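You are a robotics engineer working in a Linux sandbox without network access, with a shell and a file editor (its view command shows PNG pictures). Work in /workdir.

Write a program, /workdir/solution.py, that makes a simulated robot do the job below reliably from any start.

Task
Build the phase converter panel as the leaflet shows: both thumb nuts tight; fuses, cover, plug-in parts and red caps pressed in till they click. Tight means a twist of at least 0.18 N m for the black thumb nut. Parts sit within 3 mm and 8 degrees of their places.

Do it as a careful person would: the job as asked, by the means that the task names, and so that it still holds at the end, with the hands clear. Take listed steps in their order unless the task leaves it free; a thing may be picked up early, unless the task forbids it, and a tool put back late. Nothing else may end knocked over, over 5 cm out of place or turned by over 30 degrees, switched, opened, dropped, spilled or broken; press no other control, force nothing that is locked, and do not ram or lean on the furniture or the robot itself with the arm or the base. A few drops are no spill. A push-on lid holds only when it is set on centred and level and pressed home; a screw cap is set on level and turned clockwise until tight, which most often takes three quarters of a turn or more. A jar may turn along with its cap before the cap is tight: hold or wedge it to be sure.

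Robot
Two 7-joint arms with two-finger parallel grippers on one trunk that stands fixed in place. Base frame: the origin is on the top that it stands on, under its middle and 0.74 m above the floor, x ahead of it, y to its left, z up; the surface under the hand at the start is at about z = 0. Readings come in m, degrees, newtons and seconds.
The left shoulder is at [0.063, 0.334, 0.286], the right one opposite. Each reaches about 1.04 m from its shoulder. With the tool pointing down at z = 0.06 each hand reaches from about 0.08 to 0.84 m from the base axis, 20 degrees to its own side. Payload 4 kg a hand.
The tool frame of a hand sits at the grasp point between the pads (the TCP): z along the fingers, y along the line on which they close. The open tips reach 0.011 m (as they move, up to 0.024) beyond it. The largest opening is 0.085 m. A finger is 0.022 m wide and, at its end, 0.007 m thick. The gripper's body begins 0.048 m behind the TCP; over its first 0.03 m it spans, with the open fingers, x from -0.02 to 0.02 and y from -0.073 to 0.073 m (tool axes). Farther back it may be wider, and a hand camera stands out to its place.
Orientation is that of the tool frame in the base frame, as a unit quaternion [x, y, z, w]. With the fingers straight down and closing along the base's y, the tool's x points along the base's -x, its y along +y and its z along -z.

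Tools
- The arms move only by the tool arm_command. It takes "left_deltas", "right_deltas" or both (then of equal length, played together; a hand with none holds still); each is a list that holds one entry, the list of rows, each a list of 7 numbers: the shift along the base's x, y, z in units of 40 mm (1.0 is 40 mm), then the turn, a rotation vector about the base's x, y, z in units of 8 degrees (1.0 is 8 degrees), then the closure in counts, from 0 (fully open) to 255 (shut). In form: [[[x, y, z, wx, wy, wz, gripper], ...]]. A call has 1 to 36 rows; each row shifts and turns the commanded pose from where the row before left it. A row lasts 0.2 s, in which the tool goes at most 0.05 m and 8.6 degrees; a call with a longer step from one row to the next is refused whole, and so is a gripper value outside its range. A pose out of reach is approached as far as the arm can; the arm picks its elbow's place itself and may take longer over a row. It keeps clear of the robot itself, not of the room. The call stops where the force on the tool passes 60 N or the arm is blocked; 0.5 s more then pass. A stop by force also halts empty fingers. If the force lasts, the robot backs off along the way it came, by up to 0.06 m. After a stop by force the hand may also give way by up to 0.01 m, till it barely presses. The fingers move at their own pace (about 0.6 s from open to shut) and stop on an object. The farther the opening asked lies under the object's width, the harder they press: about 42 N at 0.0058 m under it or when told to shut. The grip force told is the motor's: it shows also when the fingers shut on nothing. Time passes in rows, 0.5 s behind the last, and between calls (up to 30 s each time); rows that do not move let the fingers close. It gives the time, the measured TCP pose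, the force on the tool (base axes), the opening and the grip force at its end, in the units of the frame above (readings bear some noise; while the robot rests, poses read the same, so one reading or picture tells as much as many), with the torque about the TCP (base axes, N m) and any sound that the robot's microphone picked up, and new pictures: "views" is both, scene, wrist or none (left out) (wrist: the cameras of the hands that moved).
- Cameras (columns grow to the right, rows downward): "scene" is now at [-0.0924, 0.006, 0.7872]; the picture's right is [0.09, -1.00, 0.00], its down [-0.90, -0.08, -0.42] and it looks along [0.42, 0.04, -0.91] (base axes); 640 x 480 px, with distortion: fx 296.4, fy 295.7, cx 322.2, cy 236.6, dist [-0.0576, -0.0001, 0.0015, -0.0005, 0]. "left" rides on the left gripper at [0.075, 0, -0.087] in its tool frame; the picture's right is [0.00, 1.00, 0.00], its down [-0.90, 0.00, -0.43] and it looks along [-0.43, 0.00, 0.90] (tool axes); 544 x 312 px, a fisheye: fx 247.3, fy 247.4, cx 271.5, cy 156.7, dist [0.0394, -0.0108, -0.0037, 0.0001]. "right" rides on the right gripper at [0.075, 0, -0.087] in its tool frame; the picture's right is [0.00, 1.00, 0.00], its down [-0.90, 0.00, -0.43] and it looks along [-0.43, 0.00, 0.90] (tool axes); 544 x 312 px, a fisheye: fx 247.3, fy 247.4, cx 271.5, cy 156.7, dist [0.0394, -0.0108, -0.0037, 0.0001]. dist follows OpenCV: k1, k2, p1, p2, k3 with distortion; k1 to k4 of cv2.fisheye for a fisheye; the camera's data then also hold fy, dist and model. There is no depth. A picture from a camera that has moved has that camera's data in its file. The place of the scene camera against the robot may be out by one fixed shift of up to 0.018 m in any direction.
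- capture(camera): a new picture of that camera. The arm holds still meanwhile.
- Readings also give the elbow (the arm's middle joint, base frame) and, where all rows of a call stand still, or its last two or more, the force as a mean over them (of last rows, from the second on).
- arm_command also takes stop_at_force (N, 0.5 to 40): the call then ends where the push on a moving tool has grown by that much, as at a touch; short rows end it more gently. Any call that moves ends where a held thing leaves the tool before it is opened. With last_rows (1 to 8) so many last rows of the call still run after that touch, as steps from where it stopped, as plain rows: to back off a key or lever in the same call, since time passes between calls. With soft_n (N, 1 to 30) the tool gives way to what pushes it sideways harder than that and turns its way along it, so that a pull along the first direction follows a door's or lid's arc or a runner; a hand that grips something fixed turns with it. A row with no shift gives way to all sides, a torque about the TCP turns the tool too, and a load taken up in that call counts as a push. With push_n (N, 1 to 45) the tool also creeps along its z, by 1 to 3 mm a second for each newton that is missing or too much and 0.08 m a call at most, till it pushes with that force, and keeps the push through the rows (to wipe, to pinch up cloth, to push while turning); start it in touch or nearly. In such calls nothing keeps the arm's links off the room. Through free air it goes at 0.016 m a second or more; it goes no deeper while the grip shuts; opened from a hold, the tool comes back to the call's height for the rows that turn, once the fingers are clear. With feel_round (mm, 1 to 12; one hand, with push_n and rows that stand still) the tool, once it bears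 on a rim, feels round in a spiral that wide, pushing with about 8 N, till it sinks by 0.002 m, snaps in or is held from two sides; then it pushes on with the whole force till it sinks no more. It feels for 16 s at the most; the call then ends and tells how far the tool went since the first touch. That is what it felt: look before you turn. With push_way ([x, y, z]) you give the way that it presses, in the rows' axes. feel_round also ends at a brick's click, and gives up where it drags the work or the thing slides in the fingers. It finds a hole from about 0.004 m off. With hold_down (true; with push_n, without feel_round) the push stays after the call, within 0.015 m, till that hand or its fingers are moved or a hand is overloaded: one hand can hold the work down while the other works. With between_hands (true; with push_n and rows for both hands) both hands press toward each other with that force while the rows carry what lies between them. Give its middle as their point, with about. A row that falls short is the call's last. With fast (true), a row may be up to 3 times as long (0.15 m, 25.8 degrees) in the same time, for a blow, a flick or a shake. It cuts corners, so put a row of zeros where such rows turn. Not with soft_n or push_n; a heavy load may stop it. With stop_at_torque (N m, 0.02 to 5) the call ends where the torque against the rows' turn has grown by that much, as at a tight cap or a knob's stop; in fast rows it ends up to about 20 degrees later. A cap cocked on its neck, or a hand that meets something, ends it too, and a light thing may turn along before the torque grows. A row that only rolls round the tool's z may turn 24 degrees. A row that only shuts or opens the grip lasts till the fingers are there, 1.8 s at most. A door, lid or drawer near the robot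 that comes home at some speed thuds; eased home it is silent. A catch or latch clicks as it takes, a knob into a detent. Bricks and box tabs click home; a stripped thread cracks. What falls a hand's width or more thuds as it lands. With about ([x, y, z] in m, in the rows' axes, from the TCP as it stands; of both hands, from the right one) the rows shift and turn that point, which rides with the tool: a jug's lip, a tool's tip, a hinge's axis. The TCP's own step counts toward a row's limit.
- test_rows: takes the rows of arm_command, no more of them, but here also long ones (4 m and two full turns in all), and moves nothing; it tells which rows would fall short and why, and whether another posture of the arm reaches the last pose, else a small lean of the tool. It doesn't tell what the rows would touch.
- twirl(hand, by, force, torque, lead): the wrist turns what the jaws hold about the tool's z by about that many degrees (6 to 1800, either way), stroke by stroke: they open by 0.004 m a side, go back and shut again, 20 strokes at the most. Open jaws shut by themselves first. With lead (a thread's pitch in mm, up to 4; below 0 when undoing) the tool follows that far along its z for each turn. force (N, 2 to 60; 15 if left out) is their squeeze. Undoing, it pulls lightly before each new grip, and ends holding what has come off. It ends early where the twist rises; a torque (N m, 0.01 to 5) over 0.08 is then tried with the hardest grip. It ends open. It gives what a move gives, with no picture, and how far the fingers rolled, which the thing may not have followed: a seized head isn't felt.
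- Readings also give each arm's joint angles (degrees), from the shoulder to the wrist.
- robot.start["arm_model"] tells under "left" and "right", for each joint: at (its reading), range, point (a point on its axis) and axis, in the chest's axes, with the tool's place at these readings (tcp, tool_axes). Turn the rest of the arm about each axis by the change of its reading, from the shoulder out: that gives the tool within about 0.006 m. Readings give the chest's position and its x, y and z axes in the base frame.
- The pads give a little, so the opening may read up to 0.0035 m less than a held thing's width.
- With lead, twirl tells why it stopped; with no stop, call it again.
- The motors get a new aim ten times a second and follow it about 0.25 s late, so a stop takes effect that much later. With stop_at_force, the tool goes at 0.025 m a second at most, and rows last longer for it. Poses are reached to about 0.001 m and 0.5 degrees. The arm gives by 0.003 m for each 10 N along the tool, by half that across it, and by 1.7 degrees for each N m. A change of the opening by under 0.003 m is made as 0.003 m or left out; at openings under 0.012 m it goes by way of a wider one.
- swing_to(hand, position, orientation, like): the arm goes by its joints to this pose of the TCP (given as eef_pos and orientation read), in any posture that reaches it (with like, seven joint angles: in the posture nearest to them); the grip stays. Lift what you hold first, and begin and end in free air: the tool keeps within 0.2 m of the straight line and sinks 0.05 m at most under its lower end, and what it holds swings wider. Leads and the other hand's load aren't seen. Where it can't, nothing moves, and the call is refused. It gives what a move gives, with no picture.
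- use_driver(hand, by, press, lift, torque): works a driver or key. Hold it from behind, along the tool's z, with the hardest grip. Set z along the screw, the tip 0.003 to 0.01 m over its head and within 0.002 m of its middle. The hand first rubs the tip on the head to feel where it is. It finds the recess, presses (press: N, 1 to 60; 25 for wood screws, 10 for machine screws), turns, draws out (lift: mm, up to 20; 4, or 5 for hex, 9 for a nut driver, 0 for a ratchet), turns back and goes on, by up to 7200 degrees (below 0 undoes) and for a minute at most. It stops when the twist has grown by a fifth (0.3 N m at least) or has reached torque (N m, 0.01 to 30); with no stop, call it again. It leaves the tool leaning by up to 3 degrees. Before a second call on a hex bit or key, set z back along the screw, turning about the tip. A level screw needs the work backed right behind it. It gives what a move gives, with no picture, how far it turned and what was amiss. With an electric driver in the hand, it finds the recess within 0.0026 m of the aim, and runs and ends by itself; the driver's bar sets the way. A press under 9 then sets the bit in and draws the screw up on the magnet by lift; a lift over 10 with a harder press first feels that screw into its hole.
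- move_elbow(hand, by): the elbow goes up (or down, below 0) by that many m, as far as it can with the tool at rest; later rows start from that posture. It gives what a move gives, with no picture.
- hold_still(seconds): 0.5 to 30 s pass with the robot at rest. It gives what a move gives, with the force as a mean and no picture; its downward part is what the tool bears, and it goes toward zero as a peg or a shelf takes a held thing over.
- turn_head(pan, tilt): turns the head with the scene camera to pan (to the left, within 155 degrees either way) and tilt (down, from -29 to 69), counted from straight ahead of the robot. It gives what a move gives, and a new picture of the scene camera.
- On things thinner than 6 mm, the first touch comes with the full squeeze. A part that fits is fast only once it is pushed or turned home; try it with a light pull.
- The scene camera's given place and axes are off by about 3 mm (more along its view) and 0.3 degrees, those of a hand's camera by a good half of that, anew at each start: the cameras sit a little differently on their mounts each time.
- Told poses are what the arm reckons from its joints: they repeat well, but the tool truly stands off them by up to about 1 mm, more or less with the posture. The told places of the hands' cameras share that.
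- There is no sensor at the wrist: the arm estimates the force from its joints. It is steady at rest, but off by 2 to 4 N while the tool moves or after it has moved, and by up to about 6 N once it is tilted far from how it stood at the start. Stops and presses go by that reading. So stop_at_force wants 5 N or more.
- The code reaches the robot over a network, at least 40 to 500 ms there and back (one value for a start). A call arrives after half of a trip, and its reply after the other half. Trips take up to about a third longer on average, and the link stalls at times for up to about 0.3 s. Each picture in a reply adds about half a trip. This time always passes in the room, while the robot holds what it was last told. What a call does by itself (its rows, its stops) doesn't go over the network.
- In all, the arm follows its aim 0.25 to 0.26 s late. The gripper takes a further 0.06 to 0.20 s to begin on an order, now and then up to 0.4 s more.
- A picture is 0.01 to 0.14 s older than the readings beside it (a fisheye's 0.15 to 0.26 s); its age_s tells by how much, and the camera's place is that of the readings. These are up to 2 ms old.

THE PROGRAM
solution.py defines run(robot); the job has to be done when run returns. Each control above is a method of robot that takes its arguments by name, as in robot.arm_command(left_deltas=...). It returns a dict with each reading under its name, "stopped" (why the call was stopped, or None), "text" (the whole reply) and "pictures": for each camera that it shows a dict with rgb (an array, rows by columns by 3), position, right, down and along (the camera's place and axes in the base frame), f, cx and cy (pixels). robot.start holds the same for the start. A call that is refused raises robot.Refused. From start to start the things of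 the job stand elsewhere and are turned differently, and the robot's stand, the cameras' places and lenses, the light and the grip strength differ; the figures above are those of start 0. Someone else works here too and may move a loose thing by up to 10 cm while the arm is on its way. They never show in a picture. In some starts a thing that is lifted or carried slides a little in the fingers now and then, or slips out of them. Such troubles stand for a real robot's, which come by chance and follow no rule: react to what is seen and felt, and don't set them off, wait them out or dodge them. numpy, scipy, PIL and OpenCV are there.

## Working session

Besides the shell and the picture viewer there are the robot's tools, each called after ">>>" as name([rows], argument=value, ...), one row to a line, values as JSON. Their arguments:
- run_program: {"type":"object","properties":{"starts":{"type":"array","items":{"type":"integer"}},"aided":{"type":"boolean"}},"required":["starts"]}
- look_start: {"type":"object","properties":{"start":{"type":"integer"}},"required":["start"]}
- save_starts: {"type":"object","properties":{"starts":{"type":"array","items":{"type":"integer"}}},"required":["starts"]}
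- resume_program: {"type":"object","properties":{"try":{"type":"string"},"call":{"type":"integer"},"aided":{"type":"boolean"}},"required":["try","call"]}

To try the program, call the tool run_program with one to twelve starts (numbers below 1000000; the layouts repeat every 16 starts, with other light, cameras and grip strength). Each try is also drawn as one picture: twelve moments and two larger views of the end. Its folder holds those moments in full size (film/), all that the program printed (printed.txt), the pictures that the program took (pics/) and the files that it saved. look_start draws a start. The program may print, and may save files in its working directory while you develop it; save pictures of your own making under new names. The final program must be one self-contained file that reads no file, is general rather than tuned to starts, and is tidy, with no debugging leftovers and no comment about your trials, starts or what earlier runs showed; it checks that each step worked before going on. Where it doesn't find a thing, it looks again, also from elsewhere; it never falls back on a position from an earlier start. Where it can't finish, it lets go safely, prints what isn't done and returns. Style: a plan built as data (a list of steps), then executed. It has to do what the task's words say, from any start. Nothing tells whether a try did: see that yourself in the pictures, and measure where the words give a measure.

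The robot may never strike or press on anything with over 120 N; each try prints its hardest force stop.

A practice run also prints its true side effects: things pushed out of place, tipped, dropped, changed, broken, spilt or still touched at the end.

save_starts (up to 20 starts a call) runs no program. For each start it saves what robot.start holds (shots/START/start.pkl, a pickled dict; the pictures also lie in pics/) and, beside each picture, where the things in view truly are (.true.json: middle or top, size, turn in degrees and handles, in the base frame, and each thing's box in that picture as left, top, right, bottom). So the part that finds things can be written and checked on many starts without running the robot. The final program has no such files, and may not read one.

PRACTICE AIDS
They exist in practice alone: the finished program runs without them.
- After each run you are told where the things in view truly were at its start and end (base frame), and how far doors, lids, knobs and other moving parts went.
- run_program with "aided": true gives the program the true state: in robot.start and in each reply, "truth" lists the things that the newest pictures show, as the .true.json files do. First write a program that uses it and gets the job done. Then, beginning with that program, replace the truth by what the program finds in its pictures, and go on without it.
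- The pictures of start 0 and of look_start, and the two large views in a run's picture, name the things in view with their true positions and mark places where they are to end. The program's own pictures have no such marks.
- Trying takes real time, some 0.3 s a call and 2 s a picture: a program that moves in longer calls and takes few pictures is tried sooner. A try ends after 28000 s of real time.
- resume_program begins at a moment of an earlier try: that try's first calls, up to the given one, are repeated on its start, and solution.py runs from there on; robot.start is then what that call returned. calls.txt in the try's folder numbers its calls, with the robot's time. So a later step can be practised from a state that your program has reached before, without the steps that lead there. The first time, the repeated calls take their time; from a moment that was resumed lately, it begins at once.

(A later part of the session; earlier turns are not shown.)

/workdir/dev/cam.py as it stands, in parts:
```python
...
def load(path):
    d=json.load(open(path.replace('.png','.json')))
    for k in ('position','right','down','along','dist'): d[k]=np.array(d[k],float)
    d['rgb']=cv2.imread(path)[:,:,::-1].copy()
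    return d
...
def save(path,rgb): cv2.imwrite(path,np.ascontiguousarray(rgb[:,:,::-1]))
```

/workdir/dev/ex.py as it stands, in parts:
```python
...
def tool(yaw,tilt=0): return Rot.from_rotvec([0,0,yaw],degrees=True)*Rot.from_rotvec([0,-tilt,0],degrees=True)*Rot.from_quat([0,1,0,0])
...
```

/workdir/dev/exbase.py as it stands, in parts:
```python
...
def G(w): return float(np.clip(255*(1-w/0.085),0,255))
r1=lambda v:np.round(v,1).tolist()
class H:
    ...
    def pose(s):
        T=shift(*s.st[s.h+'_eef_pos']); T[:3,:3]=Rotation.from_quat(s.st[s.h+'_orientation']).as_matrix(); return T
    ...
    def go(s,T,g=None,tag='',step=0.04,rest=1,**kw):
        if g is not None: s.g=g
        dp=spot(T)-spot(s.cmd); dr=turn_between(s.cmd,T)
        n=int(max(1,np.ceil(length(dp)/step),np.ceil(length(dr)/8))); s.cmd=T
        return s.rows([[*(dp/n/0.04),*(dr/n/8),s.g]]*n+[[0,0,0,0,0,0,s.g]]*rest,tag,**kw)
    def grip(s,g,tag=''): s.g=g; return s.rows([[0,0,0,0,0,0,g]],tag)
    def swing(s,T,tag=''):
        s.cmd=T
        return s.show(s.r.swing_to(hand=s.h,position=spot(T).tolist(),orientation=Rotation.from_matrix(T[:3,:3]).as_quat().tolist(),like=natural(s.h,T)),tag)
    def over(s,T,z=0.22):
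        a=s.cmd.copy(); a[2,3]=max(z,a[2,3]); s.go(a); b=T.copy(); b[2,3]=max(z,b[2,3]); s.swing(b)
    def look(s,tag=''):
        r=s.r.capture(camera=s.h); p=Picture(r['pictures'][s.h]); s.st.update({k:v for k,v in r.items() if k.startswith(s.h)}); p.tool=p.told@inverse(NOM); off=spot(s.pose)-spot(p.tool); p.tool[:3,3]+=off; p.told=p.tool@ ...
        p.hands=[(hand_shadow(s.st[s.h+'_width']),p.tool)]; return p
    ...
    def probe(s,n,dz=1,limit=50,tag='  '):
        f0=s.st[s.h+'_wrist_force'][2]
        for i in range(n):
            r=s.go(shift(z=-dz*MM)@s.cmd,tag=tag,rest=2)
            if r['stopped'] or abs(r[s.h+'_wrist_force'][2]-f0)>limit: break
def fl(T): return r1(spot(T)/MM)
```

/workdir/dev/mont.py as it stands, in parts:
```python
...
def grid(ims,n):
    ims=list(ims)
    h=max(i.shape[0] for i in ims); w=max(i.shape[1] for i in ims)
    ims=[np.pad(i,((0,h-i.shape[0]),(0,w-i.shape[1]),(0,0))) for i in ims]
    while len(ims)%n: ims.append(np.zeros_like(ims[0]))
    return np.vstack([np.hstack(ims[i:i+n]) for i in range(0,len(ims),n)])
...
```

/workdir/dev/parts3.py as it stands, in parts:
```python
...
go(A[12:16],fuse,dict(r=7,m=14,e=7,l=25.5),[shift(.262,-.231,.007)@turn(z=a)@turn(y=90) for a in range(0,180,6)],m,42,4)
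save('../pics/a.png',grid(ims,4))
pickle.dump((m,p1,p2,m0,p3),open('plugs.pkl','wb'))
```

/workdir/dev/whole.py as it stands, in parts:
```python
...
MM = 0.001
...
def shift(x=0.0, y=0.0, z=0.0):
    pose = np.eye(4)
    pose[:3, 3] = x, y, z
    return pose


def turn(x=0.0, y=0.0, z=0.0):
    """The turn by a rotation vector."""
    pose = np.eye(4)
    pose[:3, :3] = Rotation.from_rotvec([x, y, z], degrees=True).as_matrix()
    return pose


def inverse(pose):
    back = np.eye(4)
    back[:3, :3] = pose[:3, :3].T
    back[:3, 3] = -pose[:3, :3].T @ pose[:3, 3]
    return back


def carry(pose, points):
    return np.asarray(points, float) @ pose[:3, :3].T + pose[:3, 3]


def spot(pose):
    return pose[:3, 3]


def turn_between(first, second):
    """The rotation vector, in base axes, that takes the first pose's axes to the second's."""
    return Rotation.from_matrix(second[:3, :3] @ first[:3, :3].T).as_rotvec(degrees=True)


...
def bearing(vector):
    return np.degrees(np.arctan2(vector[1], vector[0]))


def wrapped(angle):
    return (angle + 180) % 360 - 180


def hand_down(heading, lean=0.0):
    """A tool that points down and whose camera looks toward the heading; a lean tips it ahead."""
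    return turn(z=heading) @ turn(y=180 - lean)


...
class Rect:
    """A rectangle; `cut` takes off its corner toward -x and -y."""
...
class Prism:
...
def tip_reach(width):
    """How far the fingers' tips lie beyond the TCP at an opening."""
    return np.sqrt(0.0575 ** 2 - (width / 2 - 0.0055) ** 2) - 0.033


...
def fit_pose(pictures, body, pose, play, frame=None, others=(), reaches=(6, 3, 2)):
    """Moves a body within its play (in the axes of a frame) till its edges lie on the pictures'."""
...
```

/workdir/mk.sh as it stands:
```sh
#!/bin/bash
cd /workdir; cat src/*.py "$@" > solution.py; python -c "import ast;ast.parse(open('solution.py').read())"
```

>>> resume_program(try="009_start8", call=104, aided=true)

```text
start 8: the program ran to its end; ended at 398 s after 87 calls; force stops 0; side effects: none; picture: runs/010_start8/film.png
truly, at the start (base frame, m): panel chassis middle [0.322, -0.001, 0.056], turned -89.0 degrees; run capacitor middle [0.539, 0.387, 0.044], turned 123.0 degrees; start capacitor middle [0.512, 0.197, 0.044], turned -24.0 degrees; run capacitor middle [0.347, 0.442, 0.044], turned -90.0 degrees; brown clamp strap middle [0.328, 0.286, 0.016], turned -82.0 degrees; red terminal cap middle [0.057, 0.136, 0.009], turned -26.0 degrees; red terminal cap middle [0.203, 0.055, 0.009], turned -96.0 degrees; red terminal cap middle [0.467, 0.291, 0.009], turned -21.0 degrees; black thumb nut middle [0.471, -0.145, 0.008], turned 176.0 degrees; black thumb nut middle [0.447, -0.207, 0.008], turned 14.0 degrees; white contactor middle [0.474, -0.487, 0.022], turned -8.0 degrees; blue start relay middle [0.498, -0.041, 0.017], turned -22.0 degrees; green terminal block middle [0.41, -0.302, 0.01], turned 147.0 degrees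; cartridge fuse middle [0.14, 0.013, 0.007], turned 166.0 degrees; cartridge fuse middle [0.367, -0.214, 0.007], turned 30.0 degrees; cartridge fuse middle [0.327, -0.352, 0.007], turned -116.0 degrees
truly, at the end (base frame, m): panel chassis middle [0.322, -0.001, 0.056], turned -90.0 degrees; run capacitor middle [0.539, 0.387, 0.044], turned 123.0 degrees; start capacitor middle [0.512, 0.197, 0.044], turned -24.0 degrees; run capacitor middle [0.347, 0.442, 0.044], turned -90.0 degrees; brown clamp strap middle [0.328, 0.286, 0.016], turned -82.0 degrees; red terminal cap middle [0.057, 0.136, 0.009], turned -26.0 degrees; red terminal cap middle [0.203, 0.055, 0.009], turned -96.0 degrees; red terminal cap middle [0.467, 0.291, 0.009], turned -21.0 degrees; black thumb nut middle [0.471, -0.145, 0.008], turned 176.0 degrees; black thumb nut middle [0.447, -0.207, 0.008], turned 14.0 degrees; white contactor middle [0.474, -0.487, 0.022], turned -8.0 degrees; blue start relay middle [0.498, -0.041, 0.017], turned -22.0 degrees; green terminal block middle [0.41, -0.302, 0.01], turned 147.0 degrees; cartridge fuse middle [0.282, -0.077, 0.05], turned 90.0 degrees; cartridge fuse middle [0.283, -0.013, 0.05], turned 90.0 degrees; cartridge fuse middle [0.282, -0.045, 0.05], turned -90.0 degrees
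0.1, -0.1, 0.2] w 0.0141 45.7 F [-1.0, -0.3, 0.1] T [-0.21, 0.04, 0.0] {}
   254.8 None p [282.3, -44.6, 92.4] d [0.1, 0.1, -0.6] [-0.1, -0.1, 0.2] w 0.0141 45.9 F [-2.0, -1.7, -0.7] T [-0.05, -0.05, 0.0] {}
   256.1 None p [282.6, -44.7, 91.1] d [0.4, 0.0, 0.1] [-0.1, -0.1, 0.2] w 0.0141 45.2 F [-1.7, -0.7, -0.1] T [-0.19, -0.04, -0.04] {}
   257.4 None p [282.3, -44.5, 90.4] d [0.1, 0.2, 1.4] [-0.1, -0.1, 0.2] w 0.0141 45.9 F [-1.5, -2.6, 3.4] T [-0.06, 0.01, -0.03] {}
   258.6 None p [282.4, -44.5, 90.4] d [0.2, 0.2, 3.4] [-0.1, -0.1, 0.2] w 0.0141 45.8 F [-2.2, -3.3, 7.3] T [-0.08, 0.04, -0.03] {}
   259.9 None p [282.5, -44.5, 90.3] d [0.3, 0.2, 5.3] [-0.1, -0.1, 0.2] w 0.0141 46.0 F [-2.9, -4.2, 12.2] T [-0.13, 0.06, -0.05] {}
   261.2 None p [282.5, -44.4, 90.2] d [0.3, 0.3, 7.2] [-0.2, -0.0, 0.0] w 0.0141 45.4 F [-3.7, -5.2, 17.1] T [-0.16, 0.1, -0.05] {}
   262.5 None p [282.3, -44.9, 89.4] d [0.1, -0.2, 8.4] [-0.1, -0.1, 0.0] w 0.0141 45.5 F [-4.4, -5.0, 20.1] T [-0.2, 0.05, 0.02] {'heard': 'snap'}
   263.8 None p [282.3, -44.9, 89.4] d [0.1, -0.2, 10.4] [-0.1, -0.1, 0.0] w 0.0141 46.0 F [-5.1, -5.8, 24.9] T [-0.23, 0.08, 0.02] {}
   265.0 None p [282.3, -44.9, 89.4] d [0.1, -0.2, 12.4] [-0.1, -0.1, 0.0] w 0.0141 45.4 F [-5.8, -6.8, 29.6] T [-0.27, 0.09, 0.02] {}
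   266.3 None p [282.4, -44.9, 89.4] d [0.2, -0.2, 14.4] [-0.1, -0.1, 0.0] w 0.0141 45.9 F [-6.4, -7.7, 34.4] T [-0.3, 0.12, 0.04] {}
   267.6 None p [282.4, -44.9, 89.3] d [0.2, -0.2, 16.3] [-0.1, -0.1, 0.0] w 0.0141 45.8 F [-7.1, -8.6, 39.1] T [-0.32, 0.15, 0.03] {}
   268.9 None p [282.4, -44.9, 89.3] d [0.2, -0.2, 18.3] [-0.1, -0.1, 0.0] w 0.0141 45.7 F [-7.7, -9.6, 44.0] T [-0.33, 0.17, 0.05] {}
look 7 [0.3, -0.8, 0.4]
open 270.6 None p [282.4, -45.0, 90.4] d [0.0, -0.1, 0.1] [0.0, 0.0, 0.0] w 0.0397 0.0 F [-0.8, -1.0, 0.4] T [-0.11, 0.14, 0.04] {}
look 8 [-0.3, -1.2, 0.2]
look 9 [0.7, -1.3, 0.4]
look 10 [0.5, -1.4, 0.5]
look 11 [-0.1, -1.0, 0.4]
green [(0.78, 40), (0.78, 40), (0.78, 40), (0.78, 40), (0.78, 40), (0.77, 40), (0.77, 40), (0.73, -140)] [410.5, -301.1, 10.0]
look 12 [0.8, -1.2, 0.7]
look 13 [0.3, -0.8, 0.2]
look 14 [-0.1, -1.0, 0.4]
relay [(0.76, -116), (0.75, -116), (0.75, -116), (0.75, -116), (0.75, -116), (0.74, 63), (0.74, 63), (0.74, 64)] [498.4, -40.7, 17.0]
look 15 [0.3, -1.5, 0.1]
look 16 [0.3, -0.8, 0.4]
look 17 [0.1, -1.0, -0.0]
contactor [(0.8, -106), (0.8, 74), (0.79, 74), (0.79, 74), (0.79, -106), (0.79, 74), (0.79, -106), (0.79, 74)] [474.3, -486.6, 22.0]
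```

```bash
cd /workdir; cut -c1-170 runs/010_start8/printed.txt | head -26; ls runs/010_start8; cd dev; python - <<'E'
from lib import *
L=pickle.load(open('../runs/010_start8/right.pkl','rb'))
ims=[l[0]['rgb'][::-1,::-1] for l in L[4:]]
ims=[(255*(i/255.)**0.7).astype(np.uint8) for i in ims]
save('../pics/a.png',grid(ims[:5]+[i[40:290,140:400].repeat(1,0) for i in []]+ims[5:],3))
E
```

```text
look 0 [0.2, -1.2, 0.5]
cal 0.68 1643 [321.5, -0.1, -0.6] [0.0, 0.2, -0.0]
look 1 [0.3, -1.1, 0.3]
cal 0.72 1348 [322.2, 0.1, -0.5] [0.2, 0.5, -0.1]
look 2 [0.3, -1.3, 0.3]
cal 0.77 1493 [322.4, -0.5, -0.1] [0.2, -0.1, -0.1]
look 3 [0.3, -1.4, 0.6]
cal 0.72 1358 [321.7, -0.9, -0.3] [-0.0, 0.2, -0.1]
mount [0.8, 0.5, -0.3] [ 0.13 -0.07 -0.06] C [321.9, -0.4, -0.0] -89.54 1.1231116976475037
[ 0.37691619 -0.49588223  0.033     ]
look 4 [0.5, -1.5, 0.9]
cover 0.8527315128733178 [373.0, -506.9, 0.0] 2.4848219062790373
down 236.8 None p [372.4, -507.4, 59.3] d [-0.6, -0.5, 0.3] [0.1, 0.1, -0.2] w 0.0397 0.0 F [-1.1, -1.7, -0.5] T [-0.14, 0.12, -0.08] {}
grip 238.1 None p [372.5, -507.0, 59.1] d [-0.5, -0.1, 0.1] [0.1, 0.2, -0.2] w 0.0141 45.8 F [-0.7, -0.8, -1.2] T [-0.31, 0.1, -0.08] {}
up 239.4 None p [372.8, -506.7, 119.5] d [-0.2, 0.2, 0.5] [0.1, 0.1, -0.2] w 0.0141 46.0 F [0.6, -2.8, -1.9] T [0.09, 0.23, -0.09] {}
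look 5 [0.5, -1.1, 0.7]
held 0.7437663785524659 [0.0, 0.0, 59.0] [-1.0, 0.3, 58.7] [0.4, 0.0, 0.0]
look 6 [0.2, -1.1, 0.5]
hover 248.4 None p [282.3, -44.3, 102.8] d [0.1, 0.4, -0.2] [-0.1, -0.1, 0.2] w 0.0141 45.4 F [-1.8, -1.1, 1.4] T [-0.22, -0.24, 0.08] {}
   249.7 None p [282.2, -44.6, 100.9] d [-0.0, 0.1, -0.1] [-0.1, -0.1, 0.2] w 0.0141 46.4 F [-1.2, -2.9, 0.8] T [0.06, -0.09, 0.04] {}
   251.0 None p [282.2, -44.7, 99.2] d [-0.0, 0.0, 0.2] [-0.1, -0.1, 0.2] w 0.0141 45.7 F [-1.3, -3.3, 0.1] T [0.2, -0.12, -0.01] {}
   252.2 None p [282.1, -44.7, 97.2] d [-0.1, 0.0, 0.2] [-0.1, -0.1, 0.2] w 0.0141 46.0 F [-2.3, -3.0, 1.8] T [0.16, -0.16, 0.03] {}
   253.5 None p [282.1, -44.8, 95.0] d [-0.1, -0.1, -0.0] [-0.1, -0.1, 0.2] w 0.0141 45.7 F [-1.0, -0.3, 0.1] T [-0.21, 0.04, 0.0] {}
   254.8 None p [282.3, -44.6, 92.4] d [0.1, 0.1, -0.6] [-0.1, -0.1, 0.2] w 0.0141 45.9 F [-2.0, -1.7, -0.7] T [-0.05, -0.05, 0.0] {}
   256.1 None p [282.6, -44.7, 91.1] d [0.4, 0.0, 0.1] [-0.1, -0.1, 0.2] w 0.0141 45.2 F [-1.7, -0.7, -0.1] T [-0.19, -0.04, -0.04] {}
   257.4 None p [282.3, -44.5, 90.4] d [0.1, 0.2, 1.4] [-0.1, -0.1, 0.2] w 0.0141 45.9 F [-1.5, -2.6, 3.4] T [-0.06, 0.01, -0.03] {}
calls.txt
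film
film.png
pics
printed.txt
right.pkl
solution.py
```

View /workdir/pics/a.png

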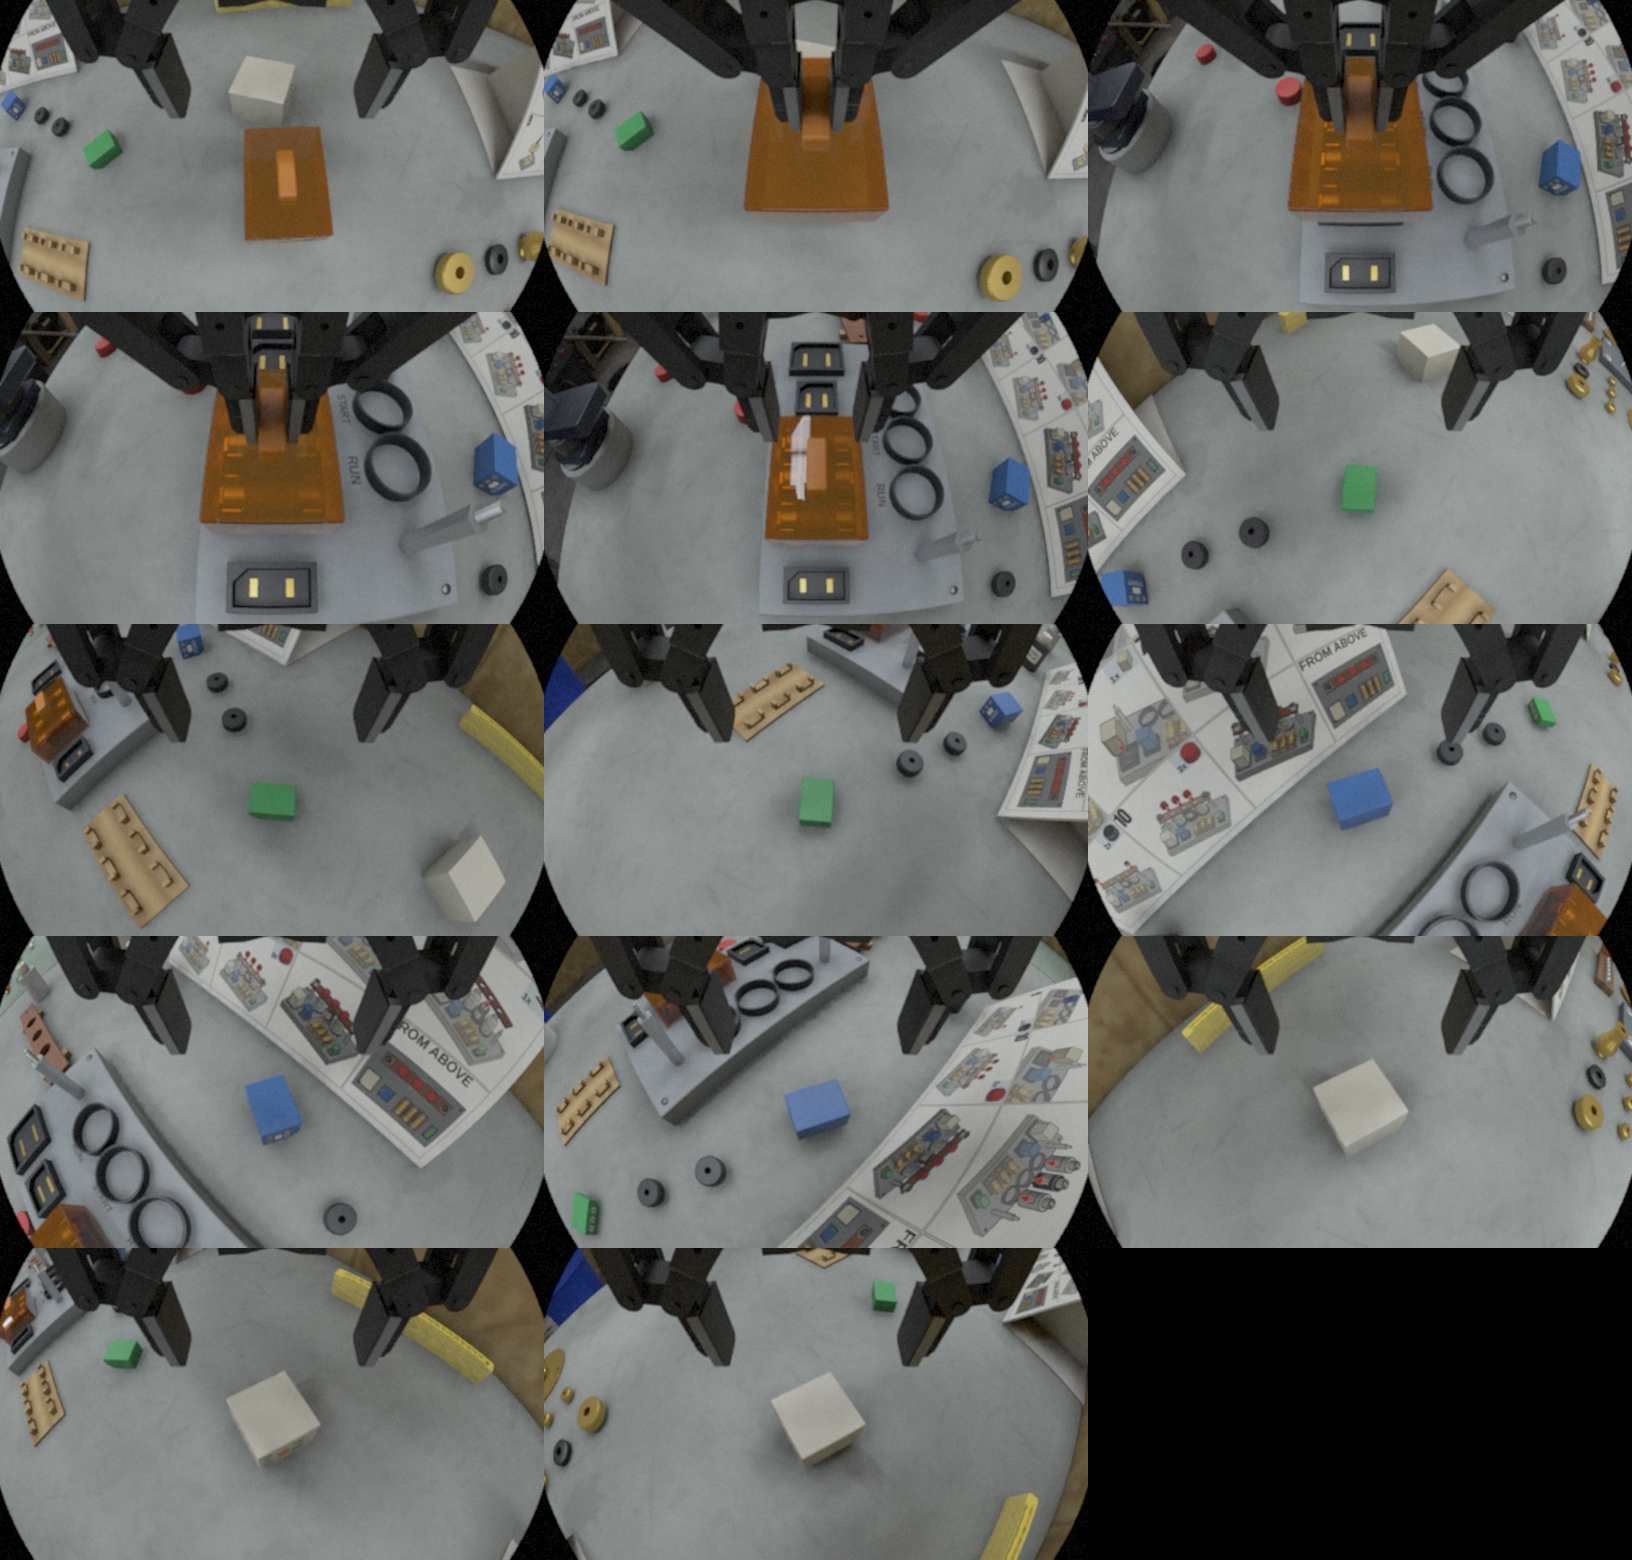

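```bash
cd /workdir; cat > dev/e3.py <<'E'
def run(robot):
    R=H(robot,'right',0); R.mount=shift(.0008,.0005,-.0003)@turn(.13,-.07,-.06)
    C=shift(0.3219,-0.0004,0)@turn(z=-89.54)
    print(list(robot.capture(camera='right')))
    for name,w,d,h,col,x,y,a,sx,off in (('green',20,40,28,'green',.4105,-.3011,40,125,(0,0)),('relay',34,34,46,'blue',.4984,-.0407,-116,-48,(1.5,0)),('contactor',44,54,55,'cream',.4743,-.4866,-106,-112,(0,2.5))):
        body=[Prism(Rect(w,d,cut=6),-h/2,h/2,col)]; tip=tip_reach(d*MM); print('==',name)
        P=shift(x,y,w/2000)@turn(z=a+180)@turn(y=-90)
        hd=wrapped(a+180) if abs(wrapped(a+180))<120 else a
        T=shift(x,y,max(0.004,w*MM-0.028)+tip)@hand_down(hd); R.over(T); R.go(shift(z=.05)@T,G((d+20)*MM)); R.go(T); R.grip(255,'grip'); held=inverse(T)@P
        P=shift(.37,-.42,w/2000)@turn(z=-90)@turn(y=-90); T=P@inverse(held)
        R.over(T); R.go(shift(z=.01)@T); R.go(T,tag='put'); R.grip(G((d+20)*MM)); R.go(shift(z=.12)@T)
        k=-max(0,(38*1.414-w/2-h/2)/2); tx=max(k,10-w/2); tz=max(k,10-h/2)
        o=hand_down(-90,42); T=shift(*carry(P,[tx*MM,0,tz*MM]))@o@shift(z=-tip)
        R.swing(shift(z=.10)@T); R.go(shift(z=0.02)@T@shift(z=-.05),tag='pre'); p=R.look(name+' label')
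        f=fit_pose([p],body,P,(4,4,0,0,0,4)); print('fit',f.score,fl(f.pose)); P=f.pose
        T=shift(*carry(P,[tx*MM,0,tz*MM]))@hand_down(bearing(-P[:3,2]),42)@shift(z=-tip)
        R.go(T@shift(z=-.03)); R.go(T,tag='at'); R.grip(255,'grip'); held=inverse(T)@P
        R.go(shift(z=.08)@T); R.look(name+' leaned held')
        P=shift(.37,-.42,h/2000)@turn(z=90); T=P@inverse(held)
        R.go(shift(z=.08)@T,tag='turned'); p=R.look(name+' turned')
        f=fit_pose([p],body,p.tool@held,(3,1,3,1,5,1),frame=p.tool@shift(*spot(held))); print('held',f.score,fl(held),fl(inverse(p.tool)@f.pose),r1(turn_between(held,inverse(p.tool)@f.pose)))
        R.go(shift(z=.01)@T); R.go(T,tag='put'); R.grip(G((d+20)*MM)); R.go(T@shift(z=-.06)); R.go(shift(z=.08)@R.cmd)
        T=P@shift(z=max(0.012,h*MM-0.028)-h/2000+tip)@hand_down(180)
        R.over(T); R.go(shift(z=.06)@T); p=R.look(name+' standing'); f=fit_pose([p],body,P,(4,4,0,0,0,4)); print('fit',f.score,fl(f.pose),bearing(f.pose[:3,0])); held=inverse(T)@P; P=f.pose
        T=P@inverse(held); R.go(T); R.grip(255,'grip'); R.go(shift(z=.06)@T); p=R.look(name+' held')
        f=fit_pose([p],body,p.tool@held,(3,1,3,1,5,1),frame=p.tool@shift(*spot(held))); print('held',f.score,fl(held),fl(inverse(p.tool)@f.pose),r1(turn_between(held,inverse(p.tool)@f.pose)))
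        S=C@shift((sx+off[0])*MM,(-40+off[1])*MM,0.033+h/2000)@inverse(held)
        R.over(S); R.go(shift(z=0.03)@S); R.look(name+' over'); R.go(shift(z=0.012)@S,tag='hover'); R.probe(16,2,40); R.look(name+' in')
        R.go(shift(z=0.001)@R.pose,G((d+12)*MM),'open',rest=3); R.go(shift(z=0.06)@S); R.look(name+' done')
E
sed -i "s/; print('look',len(s.log)-1,r1(off\/MM))//" dev/exbase.py
./mk.sh dev/models0.py dev/exbase.py dev/e3.py; tail -2 runs/010_start8/calls.txt
```

```text
190 397.1 s arm_command
191 397.4 s capture
```

>>> resume_program(try="010_start8", call=190, aided=true)

```text
start 8: the program ran to its end; ended at 730 s after 175 calls; force stops 0; side effects: none; picture: runs/011_start8/film.png
truly, at the start (base frame, m): panel chassis middle [0.322, -0.001, 0.056], turned -89.0 degrees; run capacitor middle [0.539, 0.387, 0.044], turned 123.0 degrees; start capacitor middle [0.512, 0.197, 0.044], turned -24.0 degrees; run capacitor middle [0.347, 0.442, 0.044], turned -90.0 degrees; brown clamp strap middle [0.328, 0.286, 0.016], turned -82.0 degrees; red terminal cap middle [0.057, 0.136, 0.009], turned -26.0 degrees; red terminal cap middle [0.203, 0.055, 0.009], turned -96.0 degrees; red terminal cap middle [0.467, 0.291, 0.009], turned -21.0 degrees; black thumb nut middle [0.471, -0.145, 0.008], turned 176.0 degrees; black thumb nut middle [0.447, -0.207, 0.008], turned 14.0 degrees; white contactor middle [0.474, -0.487, 0.022], turned -8.0 degrees; blue start relay middle [0.498, -0.041, 0.017], turned -22.0 degrees; green terminal block middle [0.41, -0.302, 0.01], turned 147.0 degrees; cartridge fuse middle [0.14, 0.013, 0.007], turned 166.0 degrees; cartridge fuse middle [0.367, -0.214, 0.007], turned 30.0 degrees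; cartridge fuse middle [0.327, -0.352, 0.007], turned -116.0 degrees
truly, at the end (base frame, m): panel chassis middle [0.322, -0.001, 0.056], turned -89.0 degrees; run capacitor middle [0.539, 0.387, 0.044], turned 123.0 degrees; start capacitor middle [0.512, 0.197, 0.044], turned -24.0 degrees; run capacitor middle [0.347, 0.442, 0.044], turned -90.0 degrees; brown clamp strap middle [0.328, 0.286, 0.016], turned -82.0 degrees; red terminal cap middle [0.057, 0.136, 0.009], turned -26.0 degrees; red terminal cap middle [0.203, 0.055, 0.009], turned -96.0 degrees; red terminal cap middle [0.467, 0.291, 0.009], turned -21.0 degrees; black thumb nut middle [0.471, -0.145, 0.008], turned 176.0 degrees; black thumb nut middle [0.447, -0.207, 0.008], turned 14.0 degrees; blue start relay middle [0.281, 0.047, 0.056], turned -89.0 degrees; green terminal block middle [0.283, -0.126, 0.047], turned -89.0 degrees; orange fuse cover middle [0.282, -0.045, 0.054], turned -89.0 degrees; strap rest middle [0.328, 0.286, 0.006], turned -82.0 degrees; green hose plug middle [0.285, 0.654, 0.007], turned -137.0 degrees; red hose plug middle [0.24, 0.654, 0.007], turned -137.0 degrees
 0.2, 0.1] w 0.0 33.0 F [-1.5, -3.2, 1.5] T [0.16, -0.16, 0.02] {}
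held 0.018784440332052454 [0.0, 0.0, 19.8] [-0.0, 0.2, 19.2] [0.1, 0.5, 0.1]
hover 705.8 None p [283.4, 111.4, 91.8] d [-0.1, 0.1, -0.5] [-0.2, -0.0, 0.0] w 0.0 33.2 F [-2.0, -1.7, 1.6] T [0.12, -0.3, 0.0] {}
   707.1 None p [283.2, 111.3, 90.0] d [-0.3, 0.0, -0.3] [-0.2, -0.0, 0.0] w 0.0 32.4 F [-1.8, -2.7, 1.5] T [0.24, -0.26, 0.03] {}
   708.4 None p [283.5, 111.3, 87.9] d [-0.0, 0.0, -0.4] [-0.2, -0.0, 0.0] w 0.0 32.6 F [-0.5, -2.4, 1.6] T [0.14, 0.03, 0.04] {}
   709.7 None p [283.7, 111.2, 86.2] d [0.2, -0.1, -0.1] [-0.2, -0.0, 0.0] w 0.0 33.1 F [-0.8, -0.9, 1.7] T [-0.02, 0.04, 0.13] {}
   711.0 None p [283.5, 111.4, 84.0] d [-0.0, 0.1, -0.3] [-0.2, -0.0, 0.0] w 0.0 33.0 F [-1.1, -1.9, 1.7] T [0.14, -0.09, 0.13] {}
   712.3 None p [283.5, 111.3, 81.8] d [-0.0, 0.0, -0.5] [-0.2, -0.0, 0.0] w 0.0 33.0 F [-0.5, -1.9, 1.9] T [0.08, -0.06, 0.13] {}
   713.6 None p [283.5, 111.3, 80.1] d [-0.0, 0.0, -0.2] [-0.2, -0.0, 0.0] w 0.0 33.5 F [-0.7, -0.6, 1.2] T [-0.08, -0.07, 0.15] {}
   714.9 None p [283.6, 111.4, 78.0] d [0.1, 0.1, -0.3] [-0.2, -0.0, 0.0] w 0.0 32.9 F [-1.4, -1.4, 1.5] T [0.06, -0.19, 0.09] {}
   716.2 None p [283.4, 111.6, 76.1] d [-0.1, 0.3, -0.2] [-0.2, -0.0, 0.0] w 0.0 33.5 F [-1.4, -1.1, 1.7] T [-0.04, -0.23, 0.1] {}
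   717.4 None p [283.4, 111.5, 74.1] d [-0.1, 0.2, -0.2] [-0.2, -0.0, 0.0] w 0.0 33.1 F [-1.9, -2.5, 1.5] T [0.23, -0.33, 0.15] {}
   718.7 None p [283.5, 111.4, 71.9] d [-0.0, 0.1, -0.4] [-0.2, -0.0, 0.0] w 0.0 33.4 F [-2.2, -2.4, 1.8] T [0.2, -0.3, 0.12] {}
   720.0 None p [283.4, 111.4, 70.1] d [-0.1, 0.1, -0.2] [-0.2, -0.0, 0.0] w 0.0 33.4 F [-2.3, -1.9, 2.0] T [0.11, -0.32, 0.1] {}
   721.3 None p [283.3, 111.4, 68.1] d [-0.2, 0.1, -0.2] [-0.2, -0.0, 0.0] w 0.0 32.4 F [-2.4, -1.9, 2.0] T [0.11, -0.28, 0.19] {}
   722.6 None p [283.6, 111.7, 66.1] d [0.1, 0.4, -0.2] [-0.2, -0.0, 0.0] w 0.0 32.6 F [-0.4, -0.6, 1.4] T [-0.08, 0.04, 0.2] {}
   723.9 None p [283.7, 111.5, 64.3] d [0.2, 0.2, -0.0] [-0.2, -0.0, 0.0] w 0.0 33.4 F [-0.9, -0.5, 1.3] T [-0.14, -0.06, 0.15] {}
   725.1 None p [283.6, 111.6, 62.1] d [0.1, 0.3, -0.2] [-0.2, -0.0, 0.0] w 0.0 32.6 F [-2.4, -0.9, 0.7] T [-0.18, -0.19, 0.04] {}
   726.4 None p [283.7, 111.4, 60.0] d [0.2, 0.1, -0.3] [-0.2, -0.0, 0.0] w 0.0 32.9 F [-1.3, -2.4, 1.7] T [0.04, -0.01, -0.05] {}
open 728.2 None p [283.6, 111.5, 61.4] d [-0.1, 0.1, 0.4] [-0.1, 0.1, -0.0] w 0.0659 0.0 F [1.0, -2.3, -2.1] T [0.09, 0.24, -0.03] {}
```

```bash
cd /workdir; cut -c1-165 runs/011_start8/printed.txt | sed 's/ None p / /; s/ T \[[^]]*\]//' | head -82
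```

```text
['stopped', 'text', 'taken', 'truth', 'pictures']
== green
grip 410.6 [410.4, -300.7, 27.5] d [-0.1, 0.4, 0.9] [-0.2, -0.1, 0.2] w 0.04 45.4 F [-0.7, -0.9, 2.0] {}
put 419.9 [370.2, -420.2, 27.3] d [0.2, -0.2, 0.7] [-0.1, -0.1, -0.0] w 0.04 45.8 F [-1.1, -1.6, 2.9] {}
pre 429.8 [369.9, -375.7, 83.9] d [-0.1, -0.3, -0.1] [0.1, -0.1, -0.2] w 0.0605 0.0 F [-2.0, -1.6, 0.0] {}
fit 0.9014366582810017 [370.6, -421.8, 10.0]
at 432.3 [370.4, -410.8, 26.9] d [-0.2, -0.2, 0.1] [0.1, 0.1, 0.1] w 0.0605 0.0 F [-1.2, -2.1, -2.2] {}
grip 434.1 [370.5, -410.6, 27.0] d [-0.1, 0.0, 0.2] [0.1, 0.1, 0.1] w 0.04 46.3 F [-1.2, -2.0, -2.1] {}
turned 441.3 [370.7, -404.2, 104.5] d [0.7, -1.0, -0.7] [-0.2, -0.1, -0.0] w 0.04 45.3 F [-1.4, -2.8, -1.3] {}
held 0.9763702355458127 [3.0, 0.0, 20.0] [1.1, 1.5, 21.9] [0.2, -1.0, -0.1]
put 443.9 [370.4, -403.8, 24.2] d [0.4, -0.6, -1.0] [-0.1, -0.0, -0.0] w 0.04 46.2 F [-2.2, -1.4, -0.5] {}
fit 0.8891040542042852 [371.0, -421.8, 14.0] 90.05979625391706
grip 466.6 [370.8, -421.6, 35.0] d [-0.2, 0.2, 0.4] [-0.2, -0.0, -0.2] w 0.04 45.4 F [-0.5, -0.9, 1.5] {}
held 0.9209167878302151 [0.0, 0.0, 20.6] [-0.3, 0.6, 20.8] [0.1, -2.0, -0.0]
hover 485.7 [282.7, -125.9, 79.5] d [-0.2, -0.2, -0.1] [0.0, -0.2, -0.1] w 0.04 45.4 F [-0.7, -1.4, 1.1] {}
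   487.0 [282.8, -125.9, 77.3] d [-0.1, -0.2, -0.3] [0.0, -0.2, -0.1] w 0.04 45.2 F [-1.5, -1.7, 0.8] {}
   488.3 [283.1, -124.9, 76.0] d [0.2, 0.8, 0.4] [0.1, -0.1, -0.1] w 0.04 46.0 F [-1.6, -0.2, 2.1] {}
   489.6 [283.2, -124.9, 75.9] d [0.3, 0.8, 2.3] [0.2, 0.0, -0.1] w 0.04 45.6 F [-1.9, 1.1, 5.2] {}
   490.9 [283.1, -125.2, 71.8] d [0.2, 0.5, 0.2] [0.2, -0.1, -0.1] w 0.04 45.4 F [-1.7, -0.2, 2.7] {}
   492.2 [283.1, -125.2, 71.4] d [0.2, 0.5, 1.8] [0.2, -0.1, -0.1] w 0.04 45.9 F [-1.8, -0.7, 6.8] {}
   493.5 [283.1, -124.9, 71.3] d [0.2, 0.8, 3.7] [0.2, -0.2, -0.1] w 0.04 45.9 F [-2.5, -1.6, 12.7] {}
   494.8 [283.3, -124.9, 71.2] d [0.4, 0.8, 5.6] [0.2, -0.2, -0.1] w 0.04 46.1 F [-3.0, -1.8, 15.7] {}
   496.0 [283.4, -124.7, 71.0] d [0.5, 1.0, 7.4] [0.2, -0.2, -0.1] w 0.04 46.0 F [-3.8, -2.3, 20.8] {}
   497.3 [282.9, -125.2, 69.9] d [-0.0, 0.5, 8.3] [0.3, -0.3, -0.1] w 0.04 46.4 F [-2.7, -3.5, 22.7] {'heard': 'snap'}
   498.6 [282.9, -125.2, 69.9] d [-0.0, 0.5, 10.3] [0.3, -0.2, -0.1] w 0.04 46.1 F [-4.3, -3.3, 27.7] {}
   499.9 [283.0, -125.3, 69.7] d [0.1, 0.4, 12.1] [0.2, -0.2, -0.1] w 0.04 45.9 F [-5.0, -4.2, 33.4] {}
   501.2 [283.0, -125.5, 69.5] d [0.1, 0.2, 13.9] [0.1, -0.2, -0.1] w 0.04 46.1 F [-6.1, -4.4, 38.4] {}
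   502.5 [283.2, -125.3, 69.1] d [0.3, 0.4, 15.5] [0.0, -0.2, -0.1] w 0.04 46.1 F [-6.6, -3.8, 42.0] {}
open 504.2 [282.7, -125.4, 69.9] d [-0.5, -0.1, -0.2] [0.0, 0.0, 0.0] w 0.0515 0.0 F [1.3, -0.3, -1.1] {}
== relay
grip 514.8 [498.4, -40.5, 29.3] d [0.0, 0.2, -0.0] [-0.4, -0.1, 0.1] w 0.0339 45.8 F [-0.9, -4.7, -0.3] {}
put 533.3 [369.6, -420.2, 29.5] d [-0.4, -0.2, 0.2] [0.0, -0.0, -0.1] w 0.0339 45.3 F [0.9, -2.4, 1.1] {}
pre 542.2 [369.7, -378.0, 84.7] d [-0.3, -0.2, 0.1] [-0.1, 0.1, 0.2] w 0.0541 0.0 F [-1.4, -3.1, -0.3] {}
fit 0.9290154445573108 [369.8, -420.7, 17.0]
at 544.7 [369.3, -411.9, 27.2] d [-0.6, 0.0, -0.3] [-0.0, 0.1, 0.0] w 0.0541 0.2 F [-1.4, -1.8, -1.2] {}
grip 546.5 [369.6, -411.7, 27.4] d [-0.3, 0.2, -0.1] [0.0, -0.1, 0.0] w 0.0339 46.0 F [-1.7, -1.6, -1.2] {}
turned 553.7 [370.0, -409.7, 112.2] d [0.0, -0.2, 0.4] [0.0, 0.1, 0.3] w 0.0339 45.6 F [-2.2, -1.6, -3.0] {}
held 0.9047318477222368 [0.5, -0.0, 13.6] [-1.2, 1.2, 14.0] [0.4, -0.7, -0.2]
put 556.3 [369.6, -409.8, 31.7] d [-0.4, -0.3, -0.1] [0.0, 0.2, 0.3] w 0.0339 46.1 F [-0.6, -2.3, -1.9] {}
fit 0.897301190251573 [370.0, -420.6, 23.0] 90.40407980539428
grip 578.8 [370.0, -420.8, 41.1] d [-0.0, -0.2, -0.2] [-0.0, 0.0, -0.2] w 0.0339 45.8 F [0.1, -1.6, 1.3] {}
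held 0.9319130645253911 [0.0, 0.0, 18.3] [-0.3, 0.5, 17.8] [-0.1, -1.1, -0.1]
hover 598.4 [281.1, 45.7, 86.0] d [-0.4, -0.1, -0.3] [0.0, -0.2, 0.2] w 0.0339 45.7 F [-0.1, -1.2, -1.2] {}
   599.7 [281.4, 45.9, 84.2] d [-0.1, 0.1, -0.1] [0.0, -0.2, 0.2] w 0.0339 46.1 F [-0.3, -2.1, -2.1] {}
   601.0 [281.4, 46.1, 82.3] d [-0.1, 0.3, -0.0] [0.0, -0.2, 0.2] w 0.0339 46.1 F [-0.8, -1.6, -1.8] {}
   602.3 [281.8, 46.4, 81.6] d [0.3, 0.6, 1.3] [0.0, -0.2, 0.0] w 0.0339 46.3 F [-0.6, -1.1, 1.3] {}
   603.6 [281.8, 46.7, 81.3] d [0.3, 0.9, 3.0] [0.1, -0.1, 0.0] w 0.0339 46.0 F [-0.6, -0.1, 4.6] {}
   604.9 [282.0, 47.0, 80.7] d [0.5, 1.2, 4.4] [0.1, -0.1, 0.0] w 0.0339 45.8 F [-0.5, -2.0, 8.3] {}
   606.1 [281.9, 47.2, 79.6] d [0.4, 1.4, 5.3] [0.2, -0.2, 0.0] w 0.0339 45.7 F [-0.9, -1.3, 9.6] {}
   607.4 [281.6, 47.6, 78.9] d [0.1, 1.8, 6.6] [0.2, -0.2, 0.2] w 0.0339 46.1 F [-1.1, -2.7, 12.7] {}
   608.9 [281.5, 47.6, 78.8] d [-0.0, 1.8, 8.5] [0.3, -0.2, 0.2] w 0.0339 45.5 F [-1.1, -3.6, 15.1] {}
   610.1 [281.5, 47.7, 77.8] d [-0.0, 1.9, 9.5] [0.3, -0.2, 0.2] w 0.0339 45.1 F [-1.4, -4.1, 18.0] {}
   611.4 [281.5, 47.7, 77.7] d [-0.0, 1.9, 11.4] [0.3, -0.2, 0.2] w 0.0339 45.6 F [-1.9, -5.1, 21.2] {}
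   612.7 [281.5, 47.8, 77.6] d [-0.0, 2.0, 13.3] [0.3, -0.2, 0.2] w 0.0339 45.7 F [-2.5, -6.1, 25.5] {}
   614.0 [281.5, 47.6, 74.4] d [-0.0, 1.8, 12.1] [0.3, -0.2, 0.2] w 0.0339 46.4 F [-1.8, -5.8, 22.5] {'heard': 'snap'}
   615.3 [281.5, 47.6, 74.0] d [-0.0, 1.8, 13.7] [0.2, -0.2, 0.2] w 0.0339 45.8 F [-2.3, -6.7, 28.0] {}
   616.5 [281.6, 47.7, 74.0] d [0.1, 1.9, 15.7] [0.1, -0.1, 0.2] w 0.0339 45.6 F [-2.7, -7.6, 32.1] {}
   617.8 [281.6, 47.7, 74.0] d [0.1, 1.9, 17.7] [0.1, -0.1, 0.2] w 0.0339 45.7 F [-3.2, -8.0, 34.2] {}
   619.1 [281.6, 47.7, 73.9] d [0.1, 1.9, 19.6] [0.1, -0.1, 0.2] w 0.0339 45.7 F [-3.7, -9.4, 38.5] {}
open 620.9 [281.9, 47.7, 74.5] d [0.3, 0.0, -0.4] [0.0, 0.0, 0.0] w 0.0461 0.0 F [-0.3, -3.2, -0.6] {}
== contactor
grip 633.1 [474.5, -486.5, 36.8] d [0.2, 0.1, 0.5] [0.1, 0.1, 0.2] w 0.0541 45.7 F [-0.2, -0.6, 1.0] {}
put 648.0 [370.1, -419.8, 36.6] d [0.1, 0.2, 0.3] [-0.1, -0.2, -0.2] w 0.0 36.7 F [0.4, -2.7, 2.1] {}
pre 657.1 [370.2, -374.8, 92.4] d [0.2, 0.3, 0.3] [0.0, 0.2, -0.2] w 0.0739 0.0 F [-3.0, -2.2, -2.4] {}
fit 0.008000914240876053 [370.0, -421.2, 22.0]
at 659.6 [369.7, -410.0, 34.7] d [-0.2, -0.3, -0.3] [0.1, 0.3, -0.2] w 0.0739 0.0 F [-3.7, -1.2, -0.4] {}
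grip 661.3 [369.8, -409.8, 34.8] d [-0.1, -0.1, -0.2] [0.1, 0.3, -0.2] w 0.0 34.7 F [-3.7, -1.2, -0.4] {}
turned 668.8 [369.8, -407.5, 119.3] d [-0.2, -0.5, 0.3] [0.2, -0.0, -0.3] w 0.0 34.3 F [-3.8, -4.5, -2.1] {}
held 0.020741901073334693 [0.2, 0.0, 17.3] [0.4, -0.1, 17.1] [-0.0, 0.2, -0.1]
put 671.5 [369.6, -407.8, 39.8] d [-0.4, -0.8, 0.8] [0.1, -0.1, -0.3] w 0.0 35.1 F [-4.4, -3.0, -0.2] {}
fit 0.010621559724354288 [370.0, -421.0, 27.5] 90.45163531264292
grip 686.0 [370.1, -420.5, 46.9] d [0.1, 0.5, -0.4] [-0.0, 0.2, 0.1] w 0.0 33.0 F [-1.5, -3.2, 1.5] {}
held 0.018784440332052454 [0.0, 0.0, 19.8] [-0.0, 0.2, 19.2] [0.1, 0.5, 0.1]
hover 705.8 [283.4, 111.4, 91.8] d [-0.1, 0.1, -0.5] [-0.2, -0.0, 0.0] w 0.0 33.2 F [-2.0, -1.7, 1.6] {}
   707.1 [283.2, 111.3, 90.0] d [-0.3, 0.0, -0.3] [-0.2, -0.0, 0.0] w 0.0 32.4 F [-1.8, -2.7, 1.5] {}
   708.4 [283.5, 111.3, 87.9] d [-0.0, 0.0, -0.4] [-0.2, -0.0, 0.0] w 0.0 32.6 F [-0.5, -2.4, 1.6] {}
   709.7 [283.7, 111.2, 86.2] d [0.2, -0.1, -0.1] [-0.2, -0.0, 0.0] w 0.0 33.1 F [-0.8, -0.9, 1.7] {}
   711.0 [283.5, 111.4, 84.0] d [-0.0, 0.1, -0.3] [-0.2, -0.0, 0.0] w 0.0 33.0 F [-1.1, -1.9, 1.7] {}
   712.3 [283.5, 111.3, 81.8] d [-0.0, 0.0, -0.5] [-0.2, -0.0, 0.0] w 0.0 33.0 F [-0.5, -1.9, 1.9] {}
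   713.6 [283.5, 111.3, 80.1] d [-0.0, 0.0, -0.2] [-0.2, -0.0, 0.0] w 0.0 33.5 F [-0.7, -0.6, 1.2] {}
   714.9 [283.6, 111.4, 78.0] d [0.1, 0.1, -0.3] [-0.2, -0.0, 0.0] w 0.0 32.9 F [-1.4, -1.4, 1.5] {}
   716.2 [283.4, 111.6, 76.1] d [-0.1, 0.3, -0.2] [-0.2, -0.0, 0.0] w 0.0 33.5 F [-1.4, -1.1, 1.7] {}
```

View /workdir/runs/011_start8/film.png

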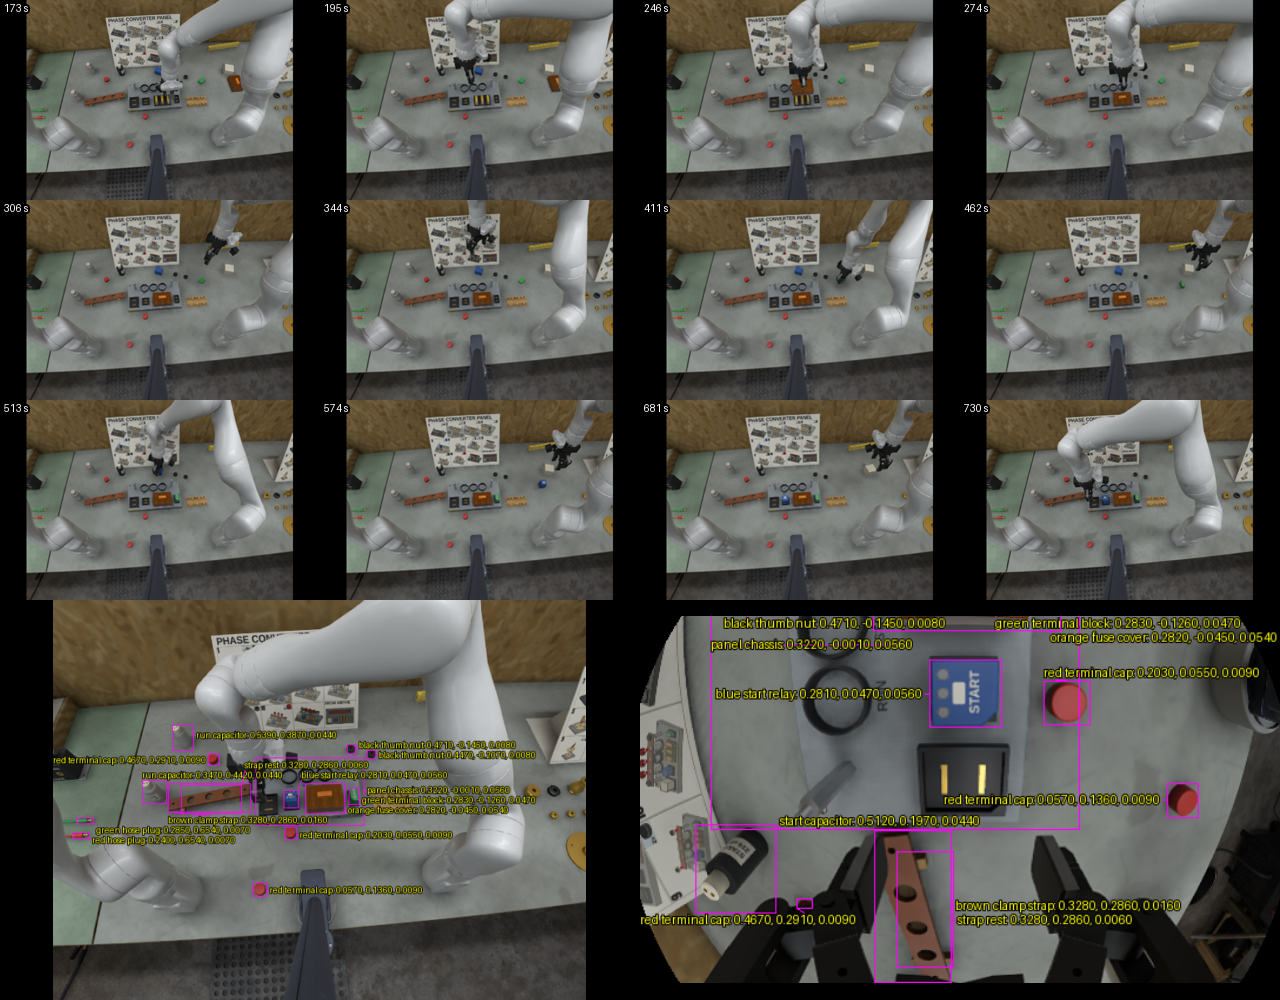

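```bash
cd /workdir; grep -n -A8 '^30[0-9] ' runs/011_start8/calls.txt | sed -n 1,24p | tr '\n' ';'; cd dev; python - <<'E'
from lib import *
L=pickle.load(open('../runs/011_start8/right.pkl','rb'))
ims=[l[0]['rgb'][::-1,::-1] for l in L[:18]]
ims=[(255*(i/255.)**0.7).astype(np.uint8)[:,92:452] for i in ims]
save('../pics/a.png',grid(ims,4))
E
```

```text
300:300 616.5 s arm_command;301:301 617.8 s arm_command;302:302 619.1 s arm_command;303:303 619.3 s capture;304:304 620.9 s arm_command;305:305 622.2 s arm_command;306:306 622.4 s capture;307:307 623.9 s arm_command;308:308 628.3 s swing_to;309:309 630.0 s arm_command;310-310 631.2 s arm_command;311-311 633.1 s arm_command;312-312 634.6 s arm_command;313-313 645.0 s swing_to;314-314 646.9 s arm_command;315-315 648.0 s arm_command;316-316 649.5 s arm_command;317-317 651.0 s arm_command;
```

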